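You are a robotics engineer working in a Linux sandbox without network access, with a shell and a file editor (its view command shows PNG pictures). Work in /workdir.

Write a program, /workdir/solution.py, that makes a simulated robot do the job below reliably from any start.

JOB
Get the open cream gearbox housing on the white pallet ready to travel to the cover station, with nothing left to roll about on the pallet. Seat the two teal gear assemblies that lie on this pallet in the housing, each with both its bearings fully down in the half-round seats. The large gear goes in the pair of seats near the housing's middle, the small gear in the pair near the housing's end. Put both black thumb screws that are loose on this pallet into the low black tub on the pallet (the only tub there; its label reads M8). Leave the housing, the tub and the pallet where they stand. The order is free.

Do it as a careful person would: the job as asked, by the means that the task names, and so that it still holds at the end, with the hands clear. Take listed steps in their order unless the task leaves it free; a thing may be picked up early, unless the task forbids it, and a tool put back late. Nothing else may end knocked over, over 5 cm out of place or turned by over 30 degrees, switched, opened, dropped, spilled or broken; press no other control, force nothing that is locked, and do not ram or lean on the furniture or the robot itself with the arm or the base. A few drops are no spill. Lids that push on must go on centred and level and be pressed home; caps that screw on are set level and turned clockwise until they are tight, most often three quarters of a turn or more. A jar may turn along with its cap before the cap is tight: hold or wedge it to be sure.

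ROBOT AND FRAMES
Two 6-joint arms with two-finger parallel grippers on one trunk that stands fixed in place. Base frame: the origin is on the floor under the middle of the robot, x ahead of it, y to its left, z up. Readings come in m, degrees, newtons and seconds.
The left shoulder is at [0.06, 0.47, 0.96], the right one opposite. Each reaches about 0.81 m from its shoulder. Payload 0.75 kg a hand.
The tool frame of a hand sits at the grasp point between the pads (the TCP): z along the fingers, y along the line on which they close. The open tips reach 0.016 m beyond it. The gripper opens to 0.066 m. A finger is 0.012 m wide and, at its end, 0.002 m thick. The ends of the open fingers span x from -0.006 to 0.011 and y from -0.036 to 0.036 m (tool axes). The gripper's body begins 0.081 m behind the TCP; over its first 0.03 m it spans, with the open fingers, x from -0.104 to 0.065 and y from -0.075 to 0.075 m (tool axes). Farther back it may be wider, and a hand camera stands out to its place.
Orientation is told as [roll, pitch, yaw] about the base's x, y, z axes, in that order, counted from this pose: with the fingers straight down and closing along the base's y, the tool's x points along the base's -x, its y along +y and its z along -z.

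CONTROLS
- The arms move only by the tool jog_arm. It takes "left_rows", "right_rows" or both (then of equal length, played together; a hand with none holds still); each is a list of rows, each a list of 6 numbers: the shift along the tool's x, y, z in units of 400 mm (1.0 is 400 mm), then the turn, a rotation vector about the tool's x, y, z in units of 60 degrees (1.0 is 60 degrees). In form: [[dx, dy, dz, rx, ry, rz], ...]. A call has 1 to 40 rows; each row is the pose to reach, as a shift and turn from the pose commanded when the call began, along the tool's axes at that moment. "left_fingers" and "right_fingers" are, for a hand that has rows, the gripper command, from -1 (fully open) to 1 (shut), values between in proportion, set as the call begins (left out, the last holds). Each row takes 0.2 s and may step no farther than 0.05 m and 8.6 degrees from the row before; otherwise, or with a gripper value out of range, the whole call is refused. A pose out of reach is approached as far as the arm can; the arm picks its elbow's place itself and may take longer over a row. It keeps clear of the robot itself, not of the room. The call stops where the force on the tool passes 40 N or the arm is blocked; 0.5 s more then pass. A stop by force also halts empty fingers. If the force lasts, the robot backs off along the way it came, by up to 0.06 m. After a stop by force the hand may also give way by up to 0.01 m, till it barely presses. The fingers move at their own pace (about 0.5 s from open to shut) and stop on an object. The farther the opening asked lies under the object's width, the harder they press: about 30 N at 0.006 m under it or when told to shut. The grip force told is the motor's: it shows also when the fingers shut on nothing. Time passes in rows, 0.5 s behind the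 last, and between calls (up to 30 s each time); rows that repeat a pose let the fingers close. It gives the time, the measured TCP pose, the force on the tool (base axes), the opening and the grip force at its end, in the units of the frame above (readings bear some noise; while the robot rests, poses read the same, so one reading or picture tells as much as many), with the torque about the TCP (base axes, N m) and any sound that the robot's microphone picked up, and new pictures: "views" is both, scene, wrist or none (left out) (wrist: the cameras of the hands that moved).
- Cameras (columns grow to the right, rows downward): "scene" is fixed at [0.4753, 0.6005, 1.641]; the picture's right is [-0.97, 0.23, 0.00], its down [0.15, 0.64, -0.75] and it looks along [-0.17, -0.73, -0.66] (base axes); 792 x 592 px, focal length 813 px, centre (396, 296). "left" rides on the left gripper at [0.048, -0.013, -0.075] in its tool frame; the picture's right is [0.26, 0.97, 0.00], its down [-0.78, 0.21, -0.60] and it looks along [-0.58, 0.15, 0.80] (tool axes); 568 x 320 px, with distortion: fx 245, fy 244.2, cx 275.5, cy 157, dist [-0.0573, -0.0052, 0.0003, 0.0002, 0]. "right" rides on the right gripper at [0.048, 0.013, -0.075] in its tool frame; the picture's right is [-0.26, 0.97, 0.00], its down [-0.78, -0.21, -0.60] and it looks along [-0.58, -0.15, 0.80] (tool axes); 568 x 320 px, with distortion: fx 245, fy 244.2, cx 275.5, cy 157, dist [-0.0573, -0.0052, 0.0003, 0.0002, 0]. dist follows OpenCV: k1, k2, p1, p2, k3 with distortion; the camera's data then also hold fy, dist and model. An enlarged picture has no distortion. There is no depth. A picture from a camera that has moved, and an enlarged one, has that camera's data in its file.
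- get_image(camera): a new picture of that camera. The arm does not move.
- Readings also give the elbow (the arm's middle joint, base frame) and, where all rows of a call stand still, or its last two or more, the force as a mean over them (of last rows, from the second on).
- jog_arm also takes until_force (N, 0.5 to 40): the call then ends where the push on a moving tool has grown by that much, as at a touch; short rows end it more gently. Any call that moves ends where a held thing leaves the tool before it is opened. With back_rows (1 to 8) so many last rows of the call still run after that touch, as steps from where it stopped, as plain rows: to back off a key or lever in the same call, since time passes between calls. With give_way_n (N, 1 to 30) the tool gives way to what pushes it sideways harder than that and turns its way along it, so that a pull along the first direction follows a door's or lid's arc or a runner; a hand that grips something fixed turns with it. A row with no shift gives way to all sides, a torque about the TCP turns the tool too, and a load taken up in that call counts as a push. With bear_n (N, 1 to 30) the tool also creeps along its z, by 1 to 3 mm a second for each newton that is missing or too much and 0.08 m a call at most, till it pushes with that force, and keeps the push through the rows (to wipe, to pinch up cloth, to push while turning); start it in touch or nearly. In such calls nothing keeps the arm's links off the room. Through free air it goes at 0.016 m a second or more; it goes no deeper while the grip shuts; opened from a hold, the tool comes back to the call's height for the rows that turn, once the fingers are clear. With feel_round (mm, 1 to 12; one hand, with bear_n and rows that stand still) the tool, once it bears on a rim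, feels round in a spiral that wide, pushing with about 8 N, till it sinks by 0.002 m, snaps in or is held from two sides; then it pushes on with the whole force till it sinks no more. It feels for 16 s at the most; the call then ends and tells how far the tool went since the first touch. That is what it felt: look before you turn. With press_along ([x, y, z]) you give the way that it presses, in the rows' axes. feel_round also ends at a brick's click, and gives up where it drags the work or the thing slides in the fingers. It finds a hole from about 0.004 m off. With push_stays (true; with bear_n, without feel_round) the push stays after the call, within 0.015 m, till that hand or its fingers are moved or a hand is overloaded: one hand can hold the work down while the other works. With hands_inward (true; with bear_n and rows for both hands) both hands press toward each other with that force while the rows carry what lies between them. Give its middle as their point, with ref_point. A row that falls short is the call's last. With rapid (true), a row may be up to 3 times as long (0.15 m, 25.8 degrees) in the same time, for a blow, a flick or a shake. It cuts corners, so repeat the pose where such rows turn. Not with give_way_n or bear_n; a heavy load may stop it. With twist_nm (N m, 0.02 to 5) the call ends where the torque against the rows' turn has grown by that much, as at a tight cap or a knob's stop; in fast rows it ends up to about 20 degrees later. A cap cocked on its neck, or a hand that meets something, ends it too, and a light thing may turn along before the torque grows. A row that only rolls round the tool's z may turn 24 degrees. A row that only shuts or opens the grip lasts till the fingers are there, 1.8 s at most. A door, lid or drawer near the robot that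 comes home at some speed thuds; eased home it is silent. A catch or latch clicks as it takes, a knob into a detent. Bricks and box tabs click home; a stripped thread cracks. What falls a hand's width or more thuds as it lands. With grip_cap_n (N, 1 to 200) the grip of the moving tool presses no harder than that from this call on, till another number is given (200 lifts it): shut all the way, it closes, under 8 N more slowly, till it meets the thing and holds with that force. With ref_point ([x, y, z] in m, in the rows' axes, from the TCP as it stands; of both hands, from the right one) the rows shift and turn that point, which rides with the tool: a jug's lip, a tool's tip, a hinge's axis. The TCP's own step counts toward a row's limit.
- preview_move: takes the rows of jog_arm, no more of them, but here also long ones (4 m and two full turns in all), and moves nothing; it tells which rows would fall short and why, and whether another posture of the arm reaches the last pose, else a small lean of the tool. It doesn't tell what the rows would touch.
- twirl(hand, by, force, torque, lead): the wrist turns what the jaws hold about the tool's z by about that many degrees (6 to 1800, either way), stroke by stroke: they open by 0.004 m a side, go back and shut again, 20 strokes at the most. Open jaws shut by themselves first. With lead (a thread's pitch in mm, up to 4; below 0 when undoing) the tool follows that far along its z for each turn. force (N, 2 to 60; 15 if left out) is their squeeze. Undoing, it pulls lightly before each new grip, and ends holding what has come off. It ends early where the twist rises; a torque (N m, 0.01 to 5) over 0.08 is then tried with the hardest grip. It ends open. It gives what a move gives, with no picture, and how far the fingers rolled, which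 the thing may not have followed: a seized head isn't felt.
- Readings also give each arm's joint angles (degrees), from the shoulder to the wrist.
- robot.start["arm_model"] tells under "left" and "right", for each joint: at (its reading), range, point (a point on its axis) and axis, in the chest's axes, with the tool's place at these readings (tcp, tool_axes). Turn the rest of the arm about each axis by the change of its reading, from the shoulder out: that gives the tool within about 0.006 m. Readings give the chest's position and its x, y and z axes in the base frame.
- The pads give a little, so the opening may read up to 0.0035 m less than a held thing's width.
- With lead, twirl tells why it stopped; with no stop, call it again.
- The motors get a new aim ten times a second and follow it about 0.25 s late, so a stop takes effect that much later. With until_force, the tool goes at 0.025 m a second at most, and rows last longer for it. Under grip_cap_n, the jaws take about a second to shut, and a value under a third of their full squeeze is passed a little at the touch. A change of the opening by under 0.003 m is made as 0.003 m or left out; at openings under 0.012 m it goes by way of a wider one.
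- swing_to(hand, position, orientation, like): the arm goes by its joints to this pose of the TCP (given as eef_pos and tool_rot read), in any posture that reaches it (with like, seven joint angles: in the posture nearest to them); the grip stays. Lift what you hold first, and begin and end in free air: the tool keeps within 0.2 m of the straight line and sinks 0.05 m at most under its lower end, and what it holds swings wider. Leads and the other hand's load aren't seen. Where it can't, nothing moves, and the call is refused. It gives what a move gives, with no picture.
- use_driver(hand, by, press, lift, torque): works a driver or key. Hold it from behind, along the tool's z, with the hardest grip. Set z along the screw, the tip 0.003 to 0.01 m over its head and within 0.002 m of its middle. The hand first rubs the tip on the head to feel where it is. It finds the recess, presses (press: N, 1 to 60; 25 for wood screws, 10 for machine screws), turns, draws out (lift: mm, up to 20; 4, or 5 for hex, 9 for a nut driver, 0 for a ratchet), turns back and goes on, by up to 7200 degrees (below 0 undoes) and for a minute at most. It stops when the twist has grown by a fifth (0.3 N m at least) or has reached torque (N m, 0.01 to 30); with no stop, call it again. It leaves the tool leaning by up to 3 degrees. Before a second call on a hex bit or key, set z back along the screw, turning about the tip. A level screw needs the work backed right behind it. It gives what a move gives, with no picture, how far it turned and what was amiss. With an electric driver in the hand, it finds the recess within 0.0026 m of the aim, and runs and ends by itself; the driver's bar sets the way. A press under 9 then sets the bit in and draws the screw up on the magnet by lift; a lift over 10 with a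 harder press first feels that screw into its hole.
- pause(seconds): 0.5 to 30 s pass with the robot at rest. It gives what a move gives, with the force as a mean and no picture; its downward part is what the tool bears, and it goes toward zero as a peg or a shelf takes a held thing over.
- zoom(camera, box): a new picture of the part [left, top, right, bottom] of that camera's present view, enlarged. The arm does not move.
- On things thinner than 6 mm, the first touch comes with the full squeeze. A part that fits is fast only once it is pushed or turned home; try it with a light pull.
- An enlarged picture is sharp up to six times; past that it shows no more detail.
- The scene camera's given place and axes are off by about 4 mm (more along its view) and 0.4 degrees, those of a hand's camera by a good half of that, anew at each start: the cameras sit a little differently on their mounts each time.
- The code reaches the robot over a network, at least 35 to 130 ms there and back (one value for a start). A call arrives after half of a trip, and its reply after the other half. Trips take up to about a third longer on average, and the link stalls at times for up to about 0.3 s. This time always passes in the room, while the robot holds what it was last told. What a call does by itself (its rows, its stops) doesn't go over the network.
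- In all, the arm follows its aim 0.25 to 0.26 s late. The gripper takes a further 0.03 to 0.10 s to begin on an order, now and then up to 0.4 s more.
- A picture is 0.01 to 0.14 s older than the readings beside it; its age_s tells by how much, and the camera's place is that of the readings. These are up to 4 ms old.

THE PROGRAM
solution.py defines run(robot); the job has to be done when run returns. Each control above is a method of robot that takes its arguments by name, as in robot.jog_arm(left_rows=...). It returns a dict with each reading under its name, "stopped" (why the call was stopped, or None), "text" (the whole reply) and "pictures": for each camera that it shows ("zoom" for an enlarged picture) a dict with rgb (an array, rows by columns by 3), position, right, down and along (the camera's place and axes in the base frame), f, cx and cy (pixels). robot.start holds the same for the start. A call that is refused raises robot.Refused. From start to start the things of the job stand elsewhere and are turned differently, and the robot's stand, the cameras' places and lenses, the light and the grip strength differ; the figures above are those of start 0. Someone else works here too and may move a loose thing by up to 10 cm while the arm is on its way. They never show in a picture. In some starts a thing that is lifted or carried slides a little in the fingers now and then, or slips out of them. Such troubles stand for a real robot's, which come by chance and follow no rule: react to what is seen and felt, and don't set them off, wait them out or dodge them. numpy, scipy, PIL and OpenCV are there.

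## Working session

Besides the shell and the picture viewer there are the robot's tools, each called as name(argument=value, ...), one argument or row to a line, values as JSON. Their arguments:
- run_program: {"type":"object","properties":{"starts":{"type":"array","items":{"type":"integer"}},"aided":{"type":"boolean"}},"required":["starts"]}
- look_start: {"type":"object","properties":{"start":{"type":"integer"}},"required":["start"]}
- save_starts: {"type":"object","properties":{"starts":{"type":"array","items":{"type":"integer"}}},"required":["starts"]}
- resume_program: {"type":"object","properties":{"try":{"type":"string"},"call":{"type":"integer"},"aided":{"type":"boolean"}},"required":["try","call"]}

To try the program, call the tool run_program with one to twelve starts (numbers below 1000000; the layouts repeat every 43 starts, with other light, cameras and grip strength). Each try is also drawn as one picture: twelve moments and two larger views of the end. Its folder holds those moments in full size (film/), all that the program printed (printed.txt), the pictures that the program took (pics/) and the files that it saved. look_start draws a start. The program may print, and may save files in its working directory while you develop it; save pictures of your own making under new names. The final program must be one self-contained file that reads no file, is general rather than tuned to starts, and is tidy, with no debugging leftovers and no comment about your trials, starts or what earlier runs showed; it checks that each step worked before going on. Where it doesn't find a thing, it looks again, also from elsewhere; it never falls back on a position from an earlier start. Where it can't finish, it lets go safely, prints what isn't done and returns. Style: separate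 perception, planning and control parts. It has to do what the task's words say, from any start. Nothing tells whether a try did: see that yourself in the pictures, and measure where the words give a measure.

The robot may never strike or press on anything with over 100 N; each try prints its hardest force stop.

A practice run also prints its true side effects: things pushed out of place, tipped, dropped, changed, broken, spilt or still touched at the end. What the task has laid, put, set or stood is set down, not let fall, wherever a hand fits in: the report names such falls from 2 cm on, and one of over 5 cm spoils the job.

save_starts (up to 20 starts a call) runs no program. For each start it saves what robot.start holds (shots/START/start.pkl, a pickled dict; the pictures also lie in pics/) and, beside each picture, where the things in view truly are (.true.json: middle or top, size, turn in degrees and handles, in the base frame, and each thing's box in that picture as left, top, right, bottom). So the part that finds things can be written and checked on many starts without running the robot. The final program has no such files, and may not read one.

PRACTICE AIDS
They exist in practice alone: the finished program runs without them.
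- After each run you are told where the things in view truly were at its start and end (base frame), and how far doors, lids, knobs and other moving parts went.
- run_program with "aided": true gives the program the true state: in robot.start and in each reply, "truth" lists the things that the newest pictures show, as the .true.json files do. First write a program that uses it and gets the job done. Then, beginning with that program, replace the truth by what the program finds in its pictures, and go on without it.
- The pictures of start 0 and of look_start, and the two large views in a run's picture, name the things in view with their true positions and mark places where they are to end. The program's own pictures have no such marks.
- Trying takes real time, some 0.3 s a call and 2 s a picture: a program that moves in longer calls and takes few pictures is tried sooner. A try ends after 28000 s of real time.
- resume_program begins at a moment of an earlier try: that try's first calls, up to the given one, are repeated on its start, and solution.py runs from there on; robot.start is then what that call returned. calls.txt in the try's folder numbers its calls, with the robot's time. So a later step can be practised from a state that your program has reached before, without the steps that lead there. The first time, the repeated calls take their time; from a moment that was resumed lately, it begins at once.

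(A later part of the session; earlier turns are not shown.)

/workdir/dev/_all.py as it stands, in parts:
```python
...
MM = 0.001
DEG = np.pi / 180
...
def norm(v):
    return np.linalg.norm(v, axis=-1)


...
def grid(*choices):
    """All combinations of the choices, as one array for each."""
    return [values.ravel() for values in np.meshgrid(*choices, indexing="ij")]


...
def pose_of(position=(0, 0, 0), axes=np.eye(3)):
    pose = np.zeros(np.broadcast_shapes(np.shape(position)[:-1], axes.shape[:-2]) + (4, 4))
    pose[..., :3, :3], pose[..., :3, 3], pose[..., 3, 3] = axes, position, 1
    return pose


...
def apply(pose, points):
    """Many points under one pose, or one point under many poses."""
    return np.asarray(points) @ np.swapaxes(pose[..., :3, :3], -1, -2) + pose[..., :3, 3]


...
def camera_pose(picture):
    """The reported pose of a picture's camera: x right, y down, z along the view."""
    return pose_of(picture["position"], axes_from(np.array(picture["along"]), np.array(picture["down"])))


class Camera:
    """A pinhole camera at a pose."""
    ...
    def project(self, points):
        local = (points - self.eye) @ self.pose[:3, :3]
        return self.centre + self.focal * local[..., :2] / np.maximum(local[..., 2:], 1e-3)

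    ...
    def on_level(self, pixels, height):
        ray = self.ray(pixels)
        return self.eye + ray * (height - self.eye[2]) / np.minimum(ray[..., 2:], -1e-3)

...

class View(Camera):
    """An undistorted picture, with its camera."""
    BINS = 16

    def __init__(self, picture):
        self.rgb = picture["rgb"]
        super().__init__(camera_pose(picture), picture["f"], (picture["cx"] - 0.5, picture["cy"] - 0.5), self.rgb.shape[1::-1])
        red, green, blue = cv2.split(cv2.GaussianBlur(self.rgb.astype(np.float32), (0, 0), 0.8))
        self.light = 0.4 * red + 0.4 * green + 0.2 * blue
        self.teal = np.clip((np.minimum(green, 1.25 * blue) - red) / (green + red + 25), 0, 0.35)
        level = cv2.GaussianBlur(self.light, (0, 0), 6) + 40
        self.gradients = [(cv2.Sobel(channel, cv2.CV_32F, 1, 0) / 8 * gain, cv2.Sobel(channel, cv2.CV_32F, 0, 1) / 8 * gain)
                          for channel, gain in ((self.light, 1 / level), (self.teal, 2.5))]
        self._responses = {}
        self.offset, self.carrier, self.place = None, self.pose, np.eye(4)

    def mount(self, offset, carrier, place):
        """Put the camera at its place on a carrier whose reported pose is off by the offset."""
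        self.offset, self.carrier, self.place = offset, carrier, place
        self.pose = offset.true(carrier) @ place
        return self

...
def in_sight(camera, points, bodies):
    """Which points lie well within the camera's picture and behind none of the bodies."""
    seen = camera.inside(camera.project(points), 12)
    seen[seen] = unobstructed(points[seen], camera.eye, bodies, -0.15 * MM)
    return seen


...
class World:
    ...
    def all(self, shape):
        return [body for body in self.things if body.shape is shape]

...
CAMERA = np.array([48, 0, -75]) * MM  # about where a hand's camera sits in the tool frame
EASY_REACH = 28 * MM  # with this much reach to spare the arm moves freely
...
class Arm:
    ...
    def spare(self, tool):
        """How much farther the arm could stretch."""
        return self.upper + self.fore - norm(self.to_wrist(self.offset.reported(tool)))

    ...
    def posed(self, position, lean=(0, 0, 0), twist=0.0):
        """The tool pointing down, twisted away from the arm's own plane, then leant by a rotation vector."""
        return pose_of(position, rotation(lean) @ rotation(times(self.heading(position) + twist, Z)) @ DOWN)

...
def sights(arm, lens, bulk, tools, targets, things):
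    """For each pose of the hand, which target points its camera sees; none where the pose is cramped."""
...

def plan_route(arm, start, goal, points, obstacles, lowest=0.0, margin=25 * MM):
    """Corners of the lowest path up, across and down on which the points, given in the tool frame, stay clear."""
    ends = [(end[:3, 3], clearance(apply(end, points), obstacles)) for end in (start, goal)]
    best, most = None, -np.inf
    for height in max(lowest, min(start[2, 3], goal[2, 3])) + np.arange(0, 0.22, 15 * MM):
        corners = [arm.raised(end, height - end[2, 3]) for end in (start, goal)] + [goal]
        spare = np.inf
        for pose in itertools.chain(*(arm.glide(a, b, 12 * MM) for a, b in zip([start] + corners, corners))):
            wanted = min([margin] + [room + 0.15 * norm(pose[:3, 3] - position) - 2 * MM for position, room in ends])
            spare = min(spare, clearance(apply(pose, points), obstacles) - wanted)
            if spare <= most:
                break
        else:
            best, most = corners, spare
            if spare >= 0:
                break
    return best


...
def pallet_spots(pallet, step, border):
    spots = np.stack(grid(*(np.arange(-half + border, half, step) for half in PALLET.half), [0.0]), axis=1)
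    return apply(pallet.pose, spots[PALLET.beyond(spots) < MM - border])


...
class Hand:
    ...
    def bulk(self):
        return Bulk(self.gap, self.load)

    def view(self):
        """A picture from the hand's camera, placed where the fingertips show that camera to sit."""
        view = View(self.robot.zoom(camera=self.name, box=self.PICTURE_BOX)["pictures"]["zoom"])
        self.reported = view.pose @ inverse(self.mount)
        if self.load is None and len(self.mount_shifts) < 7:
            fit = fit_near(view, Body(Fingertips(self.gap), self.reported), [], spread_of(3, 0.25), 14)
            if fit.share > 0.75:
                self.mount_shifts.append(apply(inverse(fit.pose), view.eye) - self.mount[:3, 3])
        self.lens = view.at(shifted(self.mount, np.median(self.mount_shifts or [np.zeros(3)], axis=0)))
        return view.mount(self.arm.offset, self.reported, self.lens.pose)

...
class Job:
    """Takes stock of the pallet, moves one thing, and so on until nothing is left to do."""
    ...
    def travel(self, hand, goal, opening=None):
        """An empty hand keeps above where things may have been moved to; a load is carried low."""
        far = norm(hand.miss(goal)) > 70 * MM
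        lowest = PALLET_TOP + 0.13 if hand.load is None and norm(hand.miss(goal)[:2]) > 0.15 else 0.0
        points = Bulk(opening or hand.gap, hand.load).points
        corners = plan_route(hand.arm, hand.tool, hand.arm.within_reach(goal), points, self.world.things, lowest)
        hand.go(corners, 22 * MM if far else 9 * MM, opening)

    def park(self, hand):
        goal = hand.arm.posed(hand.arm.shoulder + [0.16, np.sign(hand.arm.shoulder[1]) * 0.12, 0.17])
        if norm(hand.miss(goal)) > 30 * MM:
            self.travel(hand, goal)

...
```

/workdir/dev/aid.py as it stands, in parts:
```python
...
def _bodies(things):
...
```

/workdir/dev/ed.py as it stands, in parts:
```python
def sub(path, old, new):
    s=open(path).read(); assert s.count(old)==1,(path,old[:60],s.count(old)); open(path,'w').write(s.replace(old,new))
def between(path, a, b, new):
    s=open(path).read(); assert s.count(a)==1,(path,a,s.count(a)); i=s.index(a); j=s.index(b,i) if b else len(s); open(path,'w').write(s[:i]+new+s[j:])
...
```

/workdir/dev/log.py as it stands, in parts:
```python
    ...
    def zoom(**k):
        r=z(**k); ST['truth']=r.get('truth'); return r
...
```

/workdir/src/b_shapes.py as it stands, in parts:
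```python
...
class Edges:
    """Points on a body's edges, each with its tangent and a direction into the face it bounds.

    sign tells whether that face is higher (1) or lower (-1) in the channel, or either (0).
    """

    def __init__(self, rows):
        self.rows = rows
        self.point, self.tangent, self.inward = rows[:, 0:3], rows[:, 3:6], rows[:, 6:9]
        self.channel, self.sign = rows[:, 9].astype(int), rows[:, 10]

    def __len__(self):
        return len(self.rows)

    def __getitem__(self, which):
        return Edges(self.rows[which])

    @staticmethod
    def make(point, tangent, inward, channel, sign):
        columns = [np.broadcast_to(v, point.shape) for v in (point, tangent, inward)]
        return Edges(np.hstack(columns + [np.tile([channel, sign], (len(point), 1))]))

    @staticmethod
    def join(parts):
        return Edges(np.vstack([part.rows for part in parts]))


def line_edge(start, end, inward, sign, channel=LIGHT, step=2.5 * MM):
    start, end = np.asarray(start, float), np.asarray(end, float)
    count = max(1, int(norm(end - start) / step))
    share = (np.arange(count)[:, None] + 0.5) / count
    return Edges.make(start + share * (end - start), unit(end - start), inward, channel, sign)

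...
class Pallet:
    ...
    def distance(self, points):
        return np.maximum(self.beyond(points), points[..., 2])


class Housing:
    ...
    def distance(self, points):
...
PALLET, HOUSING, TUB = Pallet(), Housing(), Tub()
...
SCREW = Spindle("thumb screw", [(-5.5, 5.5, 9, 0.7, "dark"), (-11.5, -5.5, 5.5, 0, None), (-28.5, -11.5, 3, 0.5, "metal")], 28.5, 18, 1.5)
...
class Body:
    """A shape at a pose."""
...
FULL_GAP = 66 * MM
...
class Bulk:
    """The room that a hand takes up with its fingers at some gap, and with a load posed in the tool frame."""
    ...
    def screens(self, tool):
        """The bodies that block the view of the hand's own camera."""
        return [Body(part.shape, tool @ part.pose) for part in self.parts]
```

```bash
cd /workdir && cat dev/aid.py dev/log.py dev/lib.py dev/ed.py dev/build.py dev/mont.py dev/mv.py dev/tab.py dev/t5.py; ls runs shots | head -100
```

```text
# ---------------- aided survey
def _bodies(things):
    B=[]
    for t in things:
        n=t['name']
        if 'centre' not in t or t['centre'][1]<-.4 or 'yaw' not in t: continue
        c=np.array(t['centre']); y=t['yaw']*DEG
        if n=='gearbox housing': B.append(Body(HOUSING,flat_pose(c+[0,0,.039],y+np.pi)))
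        if n=='large gear assembly': B.append(Body(LARGE_GEAR,flat_pose(c,y)))
        if n=='small gear assembly': B.append(Body(SMALL_GEAR,flat_pose(c,y+np.pi)))
        if n=='parts tub': B.append(Body(TUB,flat_pose(c-[0,0,.026],y)))
        if n=='thumb screw':
            B.append(Body(SCREW,pose_of(c+[0,0,.0115],UPRIGHT)))
    return B
def take_stock(self):
    for h in self.hands[::-1]: self.park(h)
    v=View(self.robot.start['pictures']['scene'])
    T=_bodies(self.robot.get_image(camera='scene')['truth'])
    first=not self.world.things
    if first:
        T+=[b for b in _bodies(self.robot.start['truth']) if all(norm(b.position-t.position)>.001 for t in T)]
        c=[b.position+d for b in T for s,d in((SMALL_GEAR,[.05,-.135,0]),(LARGE_GEAR,[-.1,-.11,0])) if b.shape is s][0]
        self.pallet=Body(PALLET,pose_of([c[0],c[1],.92]))
    px=v.project(self.pallet.position+np.array([[x,y,z] for x in(-.21,.21) for y in(-.19,.19) for z in(0,.06)]))
    lo=np.maximum(px.min(0),0); hi=np.minimum(px.max(0),[792,592])
    r=self.robot.zoom(camera='scene',box=[int(x) for x in(*lo,*hi)])
    tub=[b for b in T if b.shape is TUB]+self.world.all(TUB)
    for b in T:
        if b.shape is HOUSING: ST['H']=Body(HOUSING,b.pose)
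        if b.shape is SCREW and tub and TUB.contains(apply(inverse(tub[0].pose),b.position)): continue
        known=self.world.all(b.shape)
        if known and min(norm(k.position-b.position) for k in known)>.02 and b.shape is not SCREW: self.world.remove(known.pop())
        if len(known)<(2 if b.shape is SCREW else 1) and all(norm(k.position-b.position)>.035 for k in known):
            self.world.add(b,spread_of((1,1,.5) if b.shape is HOUSING else (3,3,.5),(.3,.3,1.5)))
        elif known: P('truth-belief',b.shape.name,(b.position-min(known,key=lambda k:norm(k.position-b.position)).position)*1000)
Job.take_stock=take_stock


# ---------------- dev logging
import pickle, time
np.set_printoptions(precision=1,suppress=True,linewidth=200)
S6=np.array([1000]*3+[1/DEG]*3); REC=[]; MOVES=[]; ST={'n':0,'truth':{},'t':0,'calls':0,'pic':0}
def P(*a):
    with open('log.txt','a') as f: print(*a,file=f)
_print=print
def print(*a,**k):
    _print(*a,**k)
    if 'file' not in k: P('!!',*a)
def _wrap(cls,name,after=None,before=None):
    f=getattr(cls,name)
    def g(self,*a,**k):
        b=before(self,*a,**k) if before else None
        r=f(self,*a,**k)
        if after: after(self,r,b,*a,**k)
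        return r
    setattr(cls,name,g)
def _rd(self,r,b,reply):
    ST['t']=reply['time_s']; ST['reply']=reply; ST['calls']+=1
    if reply.get('stopped'): P('  STOP',reply['stopped'][:110],'spare %.0f'%(1000*self.arm.spare(self.tool)) if hasattr(self,'reported') else '')
_wrap(Hand,'_read',_rd)
def _mv(self,r,b,poses,opening):
    MOVES.append((self.name,b[0],self.arm.offset.reported(poses[-1]),self.reported,b[1],self.aim,self.friction.learnt.copy(),len(poses),self.load and self.load.shape.name,r))
    P('  mv%3d'%len(poses),'miss',-self.miss(poses[-1])*1000,'%.1fdeg'%(norm(difference(self.tool,poses[-1])[3:])/DEG),'|F|%2.0f'%norm(np.array(ST['reply'][self.name+'_ft_force'])),'sp%.0f'%(1000*self.arm.spare(self.tool)),'gap %.1f'%(self.gap*1000))
_wrap(Hand,'_follow',_mv,lambda self,*a:(self.reported,self.aim))
def _st(self,r,b,goal,tol,*a):
    if min(tol)<3: P('  settled',-self.miss(goal)*1000,tol)
_wrap(Hand,'settle',_st)
def _vw(self,r,b): ST['view']=r; ST['fits']=[]
_wrap(Hand,'view',_vw)
_conv=convincing
def convincing(fit,body,cov):
    r=_conv(fit,body,cov)
    if fit is not None and 'fits' in ST: ST['fits'].append((body,fit,r,difference(body.pose,fit.pose)))
    return r
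def annotate(v,bodies,screens,text,scale=1.5):
    im=cv2.resize(v.rgb[...,::-1],None,fx=scale,fy=scale)
    for b in bodies:
        e=visible_edges(v,b,screens+[o for o in bodies if o is not b])
        if len(e):
            px,n,off,st=match_edges(v,b.pose,e,2)
            for p,o,t in zip(px,off,st):
                if abs(p).max()<5000: cv2.circle(im,tuple(int(x) for x in ((p+.5)*scale-.5)*16),16,(0,200,0) if t>.25 and abs(o)<1 else (0,0,255),-1,cv2.LINE_AA,4)
    cv2.putText(im,'%d %s'%(ST['n'],text),(4,18),0,.6,(0,255,255),2); cv2.imwrite('v%02d.jpg'%ST['n'],im); ST['n']+=1
def _lk(self,seen,b,hand,*a,**k):
    v=ST['view']; last={}
    for body,fit,ok,d in ST['fits']:
        key=body if body in self.world.things else 'load'; last[key]=(body,fit,ok,d)
    msg=' | '.join('%s%s%s %.2f/%d %s'%('' if ok else '-','*'*(key=='load'),body.shape.name[:5],fit.share,fit.count,d[:3]*1000) for key,(body,fit,ok,d) in last.items())
    tr=''
    if hand.load and hand.load.shape in GEARS and ST.get('truth'):
        T={x.shape:x for x in _bodies(ST['truth'])}
        if hand.load.shape in T and 'H' in ST: tr='err %s'%((apply(inverse(self.world.one(HOUSING).pose),hand.held.position)-apply(inverse(T.get(HOUSING,ST['H']).pose),T[hand.load.shape].position))*1000)
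    P('look',ST['n'],'t%.0f'%ST['t'],msg,' off',difference(hand.reported,hand.tool)*S6,tr,'%.1fs'%(time.process_time()-b))
    REC.append(dict(n=ST['n'],hand=hand.name,reported=hand.reported,gap=hand.gap,offset=hand.arm.offset.values.copy(),cov=self.world.belief.covariance[self.world.belief.slot(hand.arm.offset)][:,self.world.belief.slot(hand.arm.offset)],
        load=hand.load and (hand.load.shape.name,hand.load.pose),things=[(t.shape.name,t.pose,t in seen) for t in self.world.things],cam=v.pose,rgb=cv2.imencode('.png',v.rgb)[1],focal=v.focal,centre=v.centre))
    annotate(v,self.world.things+([hand.held] if hand.load else []),Bulk(hand.gap).screens(hand.tool),ST.get('step',''))
_wrap(Job,'look',_lk,lambda *a,**k:time.process_time())
def _step(name):
    def f(self,hand,what,*a):
        ST['step']=name+' '+(hand.load or what).shape.name; P('==',ST['step'],hand.name,'t%.0f'%ST['t'])
    _wrap(Job,name,None,f)
for _n in('take','put','set_down','put_back'): _step(_n)
def _pr(self,g,b,hand,place,*a):
    P('  rest %.1f'%g.cost,hand.arm.attitude(g.tool)[3:]/DEG,(g.tool@g.hold)[:3,3]*1000,'sp%.0f'%(1000*hand.arm.spare(g.tool)),place.misses(hand.held.pose).ravel()*1000 if isinstance(place,Berth) else '')
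_wrap(Job,'plan_rest',_pr)
def _hl(self,r,b,pose,tolerance=None):
    m=self.misses(pose)
    if abs(m).max()<.04 and tolerance!=(9,9,30): P('  bearings',m.ravel()*1000,r)
_wrap(Berth,'holds',_hl)
_run=run
def run(robot):
    z=robot.zoom
    def zoom(**k):
        r=z(**k); ST['truth']=r.get('truth'); return r
    robot.zoom=zoom
    try: _run(robot)
    finally:
        pickle.dump((REC,MOVES),open('rec.pkl','wb')); P('end t%.0f calls %d cpu %.0f'%(ST['t'],ST['calls'],time.process_time()))
import build as _b, pickle, json, sys, time
open('/workdir/dev/_all.py','w').write(_b.source())
from _all import *
from mont import mont
np.set_printoptions(precision=2,suppress=True,linewidth=160)
def loadpic(p):
    c=json.load(open(p+'.json')); c={k:(np.array(v) if isinstance(v,list) else v) for k,v in c.items()}
    c['rgb']=cv2.imread(p+'.png')[...,::-1].copy(); return c
def canvas(view,s=1): return cv2.resize(view.rgb[...,::-1],None,fx=s,fy=s,interpolation=cv2.INTER_CUBIC)
def draw(im,view,body,others=(),col=None):
    s=im.shape[1]/view.size[0]
    e=visible_edges(view,body,list(others))
    if not len(e): return im
    px,n,off,st=match_edges(view,body.pose,e,2)
    for p,o,t in zip(px,off,st):
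        if abs(p).max()<5000: cv2.circle(im,tuple(int(x) for x in ((p+.5)*s-.5)*16),16,col or ((0,200,0) if t>.25 and abs(o)<1 else (0,0,255)),-1,cv2.LINE_AA,4)
    return im
def label(im,t,y=16): cv2.putText(im,t,(4,y),0,.5,(0,0,0),3); cv2.putText(im,t,(4,y),0,.5,(0,255,255),1); return im
UP=rotation(-90*DEG*Y)
def bodies_from_truth(things):
    B={'screws':[]}
    for t in things:
        n=t['name']
        if 'centre' not in t or t['centre'][1]<-.4 or 'yaw' not in t: continue
        c=np.array(t['centre']); y=t['yaw']*DEG
        if n=='gearbox housing': B['housing']=Body(HOUSING,flat_pose(c+[0,0,.039],y+np.pi))
        if n=='large gear assembly': B['large']=Body(LARGE_GEAR,flat_pose(c,y))
        if n=='small gear assembly': B['small']=Body(SMALL_GEAR,flat_pose(c,y+np.pi))
        if n=='parts tub': B['tub']=Body(TUB,flat_pose(c-[0,0,.026],y))
        if n=='thumb screw': B['screws'].append(Body(SCREW,pose_of(c+[0,0,.0115],UP)))
    return B
def allb(B): return [v for k,v in B.items() if k!='screws']+B['screws']
SH={s.name:s for s in(HOUSING,TUB,SCREW,*GEARS)}
def recview(r):
    c=r['cam']; v=View(dict(rgb=cv2.imdecode(r['rgb'],1),f=r['focal'],cx=r['centre'][0]+.5,cy=r['centre'][1]+.5,position=c[:3,3],along=c[:3,2],down=c[:3,1]))
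    a=ARMS[r['hand']]; a.offset.values=r['offset']; tool=a.offset.true(r['reported'])
    B=[(Body(SH[n],p),s) for n,p,s in r['things']]
    if r['load']: B.append((Body(SH[r['load'][0]],tool@r['load'][1]),True))
    return v,B,Bulk(r['gap']).screens(tool),tool
_st=pickle.load(open('/workdir/shots/4/start.pkl','rb')); ARMS={h:Arm(h,_st['arm_model'][h],np.array(_st['chest position'])) for h in('left','right')}
def sub(path, old, new):
    s=open(path).read(); assert s.count(old)==1,(path,old[:60],s.count(old)); open(path,'w').write(s.replace(old,new))
def between(path, a, b, new):
    s=open(path).read(); assert s.count(a)==1,(path,a,s.count(a)); i=s.index(a); j=s.index(b,i) if b else len(s); open(path,'w').write(s[:i]+new+s[j:])
A,B,C,D,E,F=['/workdir/src/'+n for n in('a_geometry.py','b_shapes.py','c_perception.py','d_planning.py','e_control.py','f_job.py')]
import glob,sys
def source(extra=()):
    return ''.join(open(f).read() for f in sorted(glob.glob('/workdir/src/*.py'))+list(extra))
if __name__=='__main__':
    open('/workdir/solution.py','w').write(source(sys.argv[1:]))
import sys,cv2,numpy as np
def mont(ims,cols,scale=1):
    ims=[cv2.resize(i,None,fx=scale,fy=scale,interpolation=cv2.INTER_AREA if scale<1 else cv2.INTER_CUBIC) for i in ims]
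    h=max(i.shape[0] for i in ims);w=max(i.shape[1] for i in ims)
    rows=(len(ims)+cols-1)//cols
    o=np.zeros((rows*h,cols*w,3),np.uint8)
    for k,i in enumerate(ims):
        o[k//cols*h:k//cols*h+i.shape[0],k%cols*w:k%cols*w+i.shape[1]]=i
    return o
if __name__=='__main__':
    out=sys.argv[1];cols=int(sys.argv[2]);sc=float(sys.argv[3])
    cv2.imwrite(out,mont([cv2.imread(f) for f in sys.argv[4:]],cols,sc))
from lib import *
from t5 import arms_of
d=sys.argv[1]; REC,M=pickle.load(open(d+'/rec.pkl','rb')); A={a.name:a for a in arms_of(4)}
for k,(h,a,g,b,aim0,aim1,learnt,n,load,ok) in enumerate(M):
    if len(sys.argv)>2 and (load or '')[:5]!=sys.argv[2]: continue
    if n>8: continue
    R=A[h]; ask=R.turns(a,g)/DEG; got=R.turns(a,b)/DEG; l0=R.turns(a,aim0)/DEG; l1=R.turns(b,aim1)/DEG
    print('%3d'%k,'%d'%n,' | '.join('%5.2f %5.2f %5.2f'%(ask[j],got[j],l1[j]) for j in range(5)),(difference(g,b)[:3]*1000).round(1))
import json,pickle,glob,numpy as np
def truth(i):
    th={}
    for c in ['scene','left','right']:
        for t in json.load(open(f'/workdir/shots/{i}/pics/000_{c}.true.json'))['things']:
            if t['name'] in('track roller',):continue
            k=(t['name'],tuple(t.get('centre',t.get('top'))))
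            if k not in th: th[k]=t
    return list(th.values())
if __name__=='__main__':
  for i in range(32):
    s=pickle.load(open(f'shots/{i}/start.pkl','rb'))
    T=truth(i)
    def g(n): return [t for t in T if t['name']==n and t.get('centre',[0,0])[1]>-.4]
    def f(n): return ' '.join('(%.3f %.3f %4d%s)'%(t['centre'][0],t['centre'][1],t['yaw'],'' if not t['tilt'] else ' T%d'%t['tilt']) for t in g(n))
    print(i,'H',f('gearbox housing'),'S',f('small gear assembly'),'L',f('large gear assembly'),'T',f('parts tub'),'s',f('thumb screw'),g('gearbox housing')[0]['foot_top_z'][0], 'cam',np.round(s['pictures']['scene']['position'],2),int(s['pictures']['scene']['f']))
from lib import *
from tab import truth
def arms_of(i):
    st=pickle.load(open(f'/workdir/shots/{i}/start.pkl','rb'))
    return [Arm(h,st['arm_model'][h],np.array(st['chest position'])) for h in('left','right')]
def desc(a,g):
    if g is None: return '   --   '
    t=a.attitude(g.tool); return '%4.1f l%2d t%4d r%2d z%2d'%(g.cost,norm(t[3:6])/DEG,t[6]/DEG,1000*a.spare(g.tool),1000*((g.tool@g.hold)[2,3]-.92))
if __name__=='__main__':
  for i in map(int,sys.argv[1:]):
    B=bodies_from_truth(truth(i)); A=arms_of(i); t0=time.time(); H=B['housing']; out=[]
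    c=B['small'].position+[.05,-.135,0]; pal=Body(PALLET,pose_of([c[0],c[1],.92]))
    for s in B['screws']:
        obs=[b for b in allb(B) if b is not s]; sp=screw_stands(pal,H,obs)
        t=plan_transfer(A,s,Floor(B['tub']),sp,obs)
        out.append('s %s%s %4.1f %s'%(t.arm.name[0],'R' if t.place in sp else ' ',t.cost,desc(t.arm,t.rest)))
    obs=[H,B['tub']]
    for n,m in(('small','large'),('large','small')):
        st=[seat_of(H,B[m].shape)]*(n=='small')
        t=plan_transfer(A,B[n],seat_of(H,B[n].shape),st,obs+[B[m]])
        u=plan_transfer(A,B[m],seat_of(H,B[m].shape),[],obs+[Body(B[n].shape,seat_of(H,B[n].shape).pose)])
        out.append('%s %s%s %4.1f %4.1f'%(n[0].upper(),t.arm.name[0],'R' if t.place in st else ' ',t.cost,u.cost))
    print(i,' | '.join(out),'%.0fs'%(time.time()-t0),len(sp),flush=True)
runs:
003_start0
003_start14
003_start4
004_start4
005_start1
005_start10
005_start4
006_start1
007_start4
008_start4
009_start4
009_start7
010_start4
011_start0
011_start13
012_start13
012_start4
013_start13
013_start4

shots:
0
1
10
11
12
13
14
15
16
17
18
19
2
20
21
22
23
24
25
26
27
28
29
3
30
31
4
5
6
7
8
9
```

```bash
cd /workdir && ls runs/013_start4 runs/013_start4/pics runs/003_start14/pics shots/4 shots/4/pics | head -120; python dev/mont.py /tmp/m.jpg 3 0.65 shots/{0,4,6,9,12,14}/pics/000_scene.png
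```

```text
runs/003_start14/pics:
000_left.json
000_left.png
000_right.json
000_right.png
000_scene.json
000_scene.png
001_zoom.json
001_zoom.png
002_zoom.json
002_zoom.png
003_zoom.json
003_zoom.png
004_zoom.json
004_zoom.png
005_zoom.json
005_zoom.png
006_zoom.json
006_zoom.png
007_zoom.json
007_zoom.png

runs/013_start4:
calls.txt
film
film.png
log.txt
pics
printed.txt
rec.pkl
solution.py
v00.jpg
v01.jpg
v02.jpg
v03.jpg
v04.jpg
v05.jpg
v06.jpg
v07.jpg
v08.jpg
v09.jpg
v10.jpg
v11.jpg
v12.jpg
v13.jpg
v14.jpg
v15.jpg
v16.jpg
v17.jpg
v18.jpg
v19.jpg
v20.jpg
v21.jpg
v22.jpg
v23.jpg
v24.jpg
v25.jpg
v26.jpg
v27.jpg
v28.jpg
v29.jpg
v30.jpg
v31.jpg
v32.jpg
v33.jpg
v34.jpg
v35.jpg
v36.jpg
v37.jpg
v38.jpg
v39.jpg
v40.jpg
v41.jpg
v42.jpg
v43.jpg
v44.jpg

runs/013_start4/pics:
000_left.json
000_left.png
000_right.json
000_right.png
000_scene.json
000_scene.png
007_scene.json
007_scene.png
008_zoom.json
008_zoom.png
012_zoom.json
012_zoom.png
015_zoom.json
015_zoom.png
018_zoom.json
018_zoom.png
020_zoom.json
020_zoom.png
023_zoom.json
023_zoom.png
029_zoom.json
029_zoom.png
032_zoom.json
032_zoom.png
044_scene.json
044_scene.png
045_zoom.json
045_zoom.png
049_zoom.json
049_zoom.png
052_zoom.json
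052_zoom.png
055_zoom.json
055_zoom.png
058_zoom.json
058_zoom.png
060_zoom.json
060_zoom.png
064_zoom.json
064_zoom.png
067_zoom.json
067_zoom.png
```

View /tmp/m.jpg

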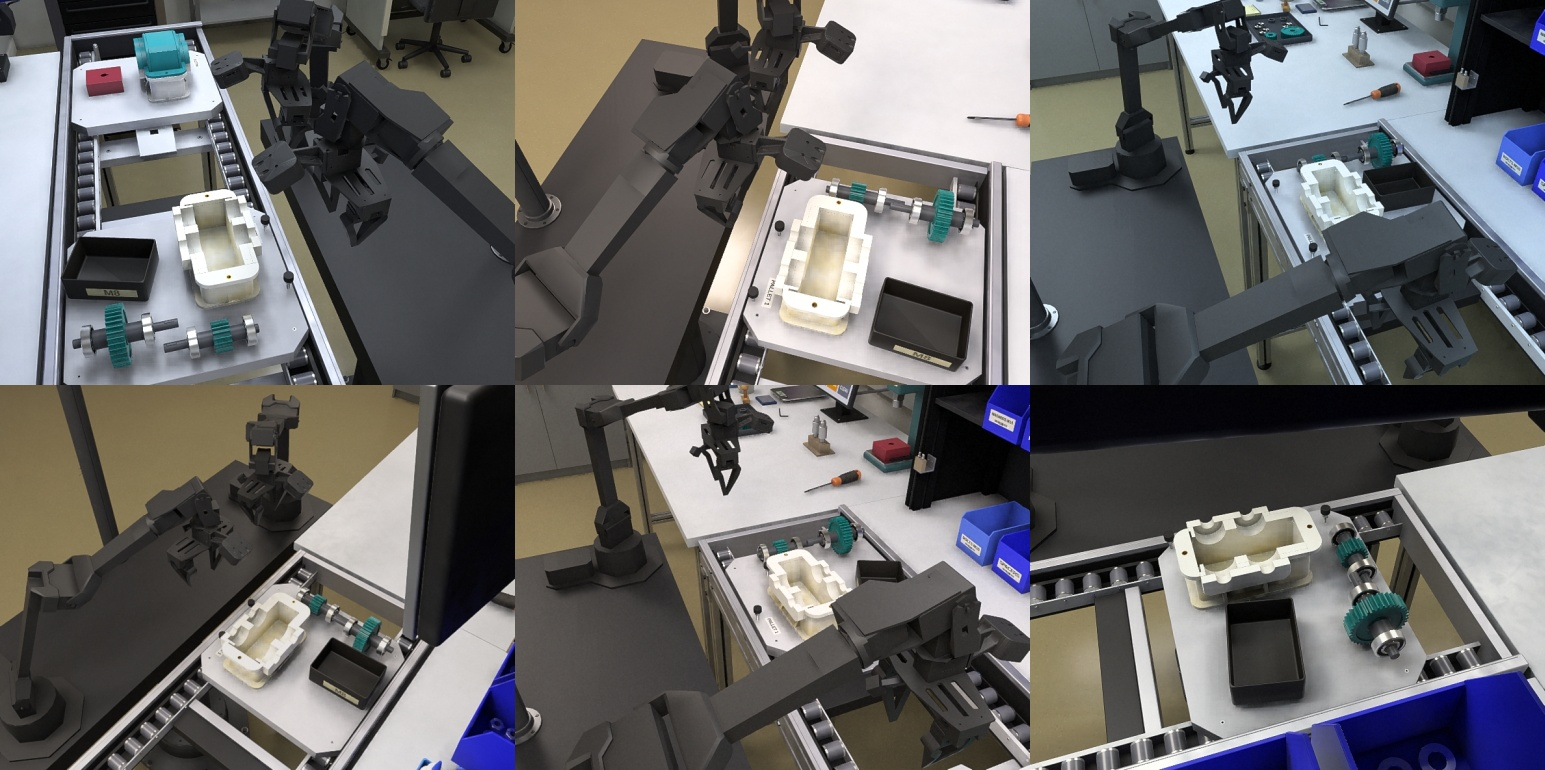

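```bash
cd /workdir && cat > /tmp/e.py <<'EOF'
import sys; sys.path.insert(0,'/workdir/dev')
from ed import *
between(C,'class View(Camera):','        red, green, blue','''class View(Camera):
    """An undistorted picture, with its camera."""
    BINS = 16

    def __init__(self, rgb, pose, focal, centre):
        super().__init__(pose, focal, centre, rgb.shape[1::-1])
        self.rgb = rgb
''')
sub(C,'''    def mount(self, offset, carrier, place):''','''    @staticmethod
    def of(picture):
        return View(picture["rgb"], camera_pose(picture), picture["f"], (picture["cx"] - 0.5, picture["cy"] - 0.5))

    def plumb(self, middle, half, step):
        """The square round a point as seen from the same eye looking straight down, a pixel to a step on its level."""
        count = int(2 * half / step)
        camera = Camera(pose_of(self.eye, np.diag([1.0, -1.0, -1.0])), (self.eye - middle)[2] / step, (0, 0), (count, count))
        camera.centre = count / 2 - camera.project(middle)
        pixels = np.stack(np.meshgrid(range(count), range(count)), axis=-1)
        source = self.project(camera.on_level(pixels, middle[2])).astype(np.float32)
        smooth = cv2.GaussianBlur(self.rgb, (0, 0), 0.3 * step * self.focal / norm(self.eye - middle))
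        return View(cv2.remap(smooth, source, None, cv2.INTER_LINEAR, borderValue=(90, 90, 90)), camera.pose, camera.focal, camera.centre)

    def mount(self, offset, carrier, place):''')
sub(E,'View(self.robot.zoom(','View.of(self.robot.zoom(')
sub(D,'def plan_route(','''def plan_vantage(arm, lens, middle, spots, weights, things):
    """A pose high over the pallet from which the camera sees spots of the greatest weight, and that weight."""
    x, y, twist = grid(np.arange(-240, 61, 60) * MM, np.arange(-180, 181, 90) * MM, np.array([-50, 0, 50]) * DEG)
    tools = arm.posed(middle + np.stack([x, y, np.full_like(x, 0.2)], axis=1), twist=twist)
    tools = tools[arm.spare(tools) > 2 * EASY_REACH]
    nearness = np.minimum(1, 0.3 / norm(spots - apply(tools, CAMERA)[:, None]))
    worth = (sights(arm, lens, Bulk(FULL_GAP), tools, spots, things) * nearness) @ weights
    return tools[np.argmax(worth)], worth.max()


def plan_route(''')
sub('/workdir/dev/aid.py',"v=View(self.robot","v=View.of(self.robot")
sub('/workdir/dev/lib.py',"v=View(dict(","v=View.of(dict(")
EOF
python /tmp/e.py
cat > dev/collect.py <<'EOF'


# ---------------- survey data collection
import pickle
def _pic(p): 
    p=dict(p); p['rgb']=cv2.imencode('.png',p['rgb'])[1]; return p
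def run(robot):
    J=Job(robot); out=[]
    for h in J.hands[::-1]: J.park(h)
    r=robot.get_image(camera='scene'); out.append(('scene',_pic(r['pictures']['scene']),None,r['truth']))
    T=_bodies(r['truth']); T+=[b for b in _bodies(robot.start['truth']) if all(norm(b.position-t.position)>.001 for t in T)]
    c=[b.position+d for b in T for s,d in((SMALL_GEAR,[.05,-.135,0]),(LARGE_GEAR,[-.1,-.11,0])) if b.shape is s][0]
    pal=Body(PALLET,pose_of([c[0],c[1],.92])); v=View.of(r['pictures']['scene'])
    px=v.project(pal.position+np.array([[x,y,z] for x in(-.2,.2) for y in(-.18,.18) for z in(0,.06)]))
    lo=np.maximum(px.min(0),0); hi=np.minimum(px.max(0),[792,592])
    r=robot.zoom(camera='scene',box=[int(x) for x in(*lo,*hi)]); out.append(('zoom',_pic(r['pictures']['zoom']),None,r['truth']))
    spots=pallet_spots(pal,25*MM,8*MM)+20*MM*Z; spots=spots[np.min([b.distance(spots) for b in T if b.shape is not SCREW],0)>8*MM]
    T=[b for b in T if b.shape is not SCREW]
    w=np.where(in_sight(v,spots,T),.25,1.)
    for h in J.hands: h.view()
    try:
      for k in range(3):
        (tool,_),h=max(((plan_vantage(h.arm,h.lens,pal.position,spots,w,T),h) for h in J.hands),key=lambda t:t[0][1])
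        for o in J.hands:
            if o is not h: J.park(o)
        J.travel(h,tool); vv=h.view()
        out.append((h.name,_pic(dict(rgb=vv.rgb,f=vv.focal,cx=vv.centre[0]+.5,cy=vv.centre[1]+.5)),(h.reported,h.lens.pose,h.gap),None))
        w=w*np.where(in_sight(vv,spots,T+h.bulk.screens(h.tool)),.25,1.)
    finally: pickle.dump((out,robot.start['truth'],robot.start['arm_model']),open('survey.pkl','wb'))
EOF
python dev/build.py dev/aid.py dev/collect.py && python -c "import solution"
```

```text
(no output)
```

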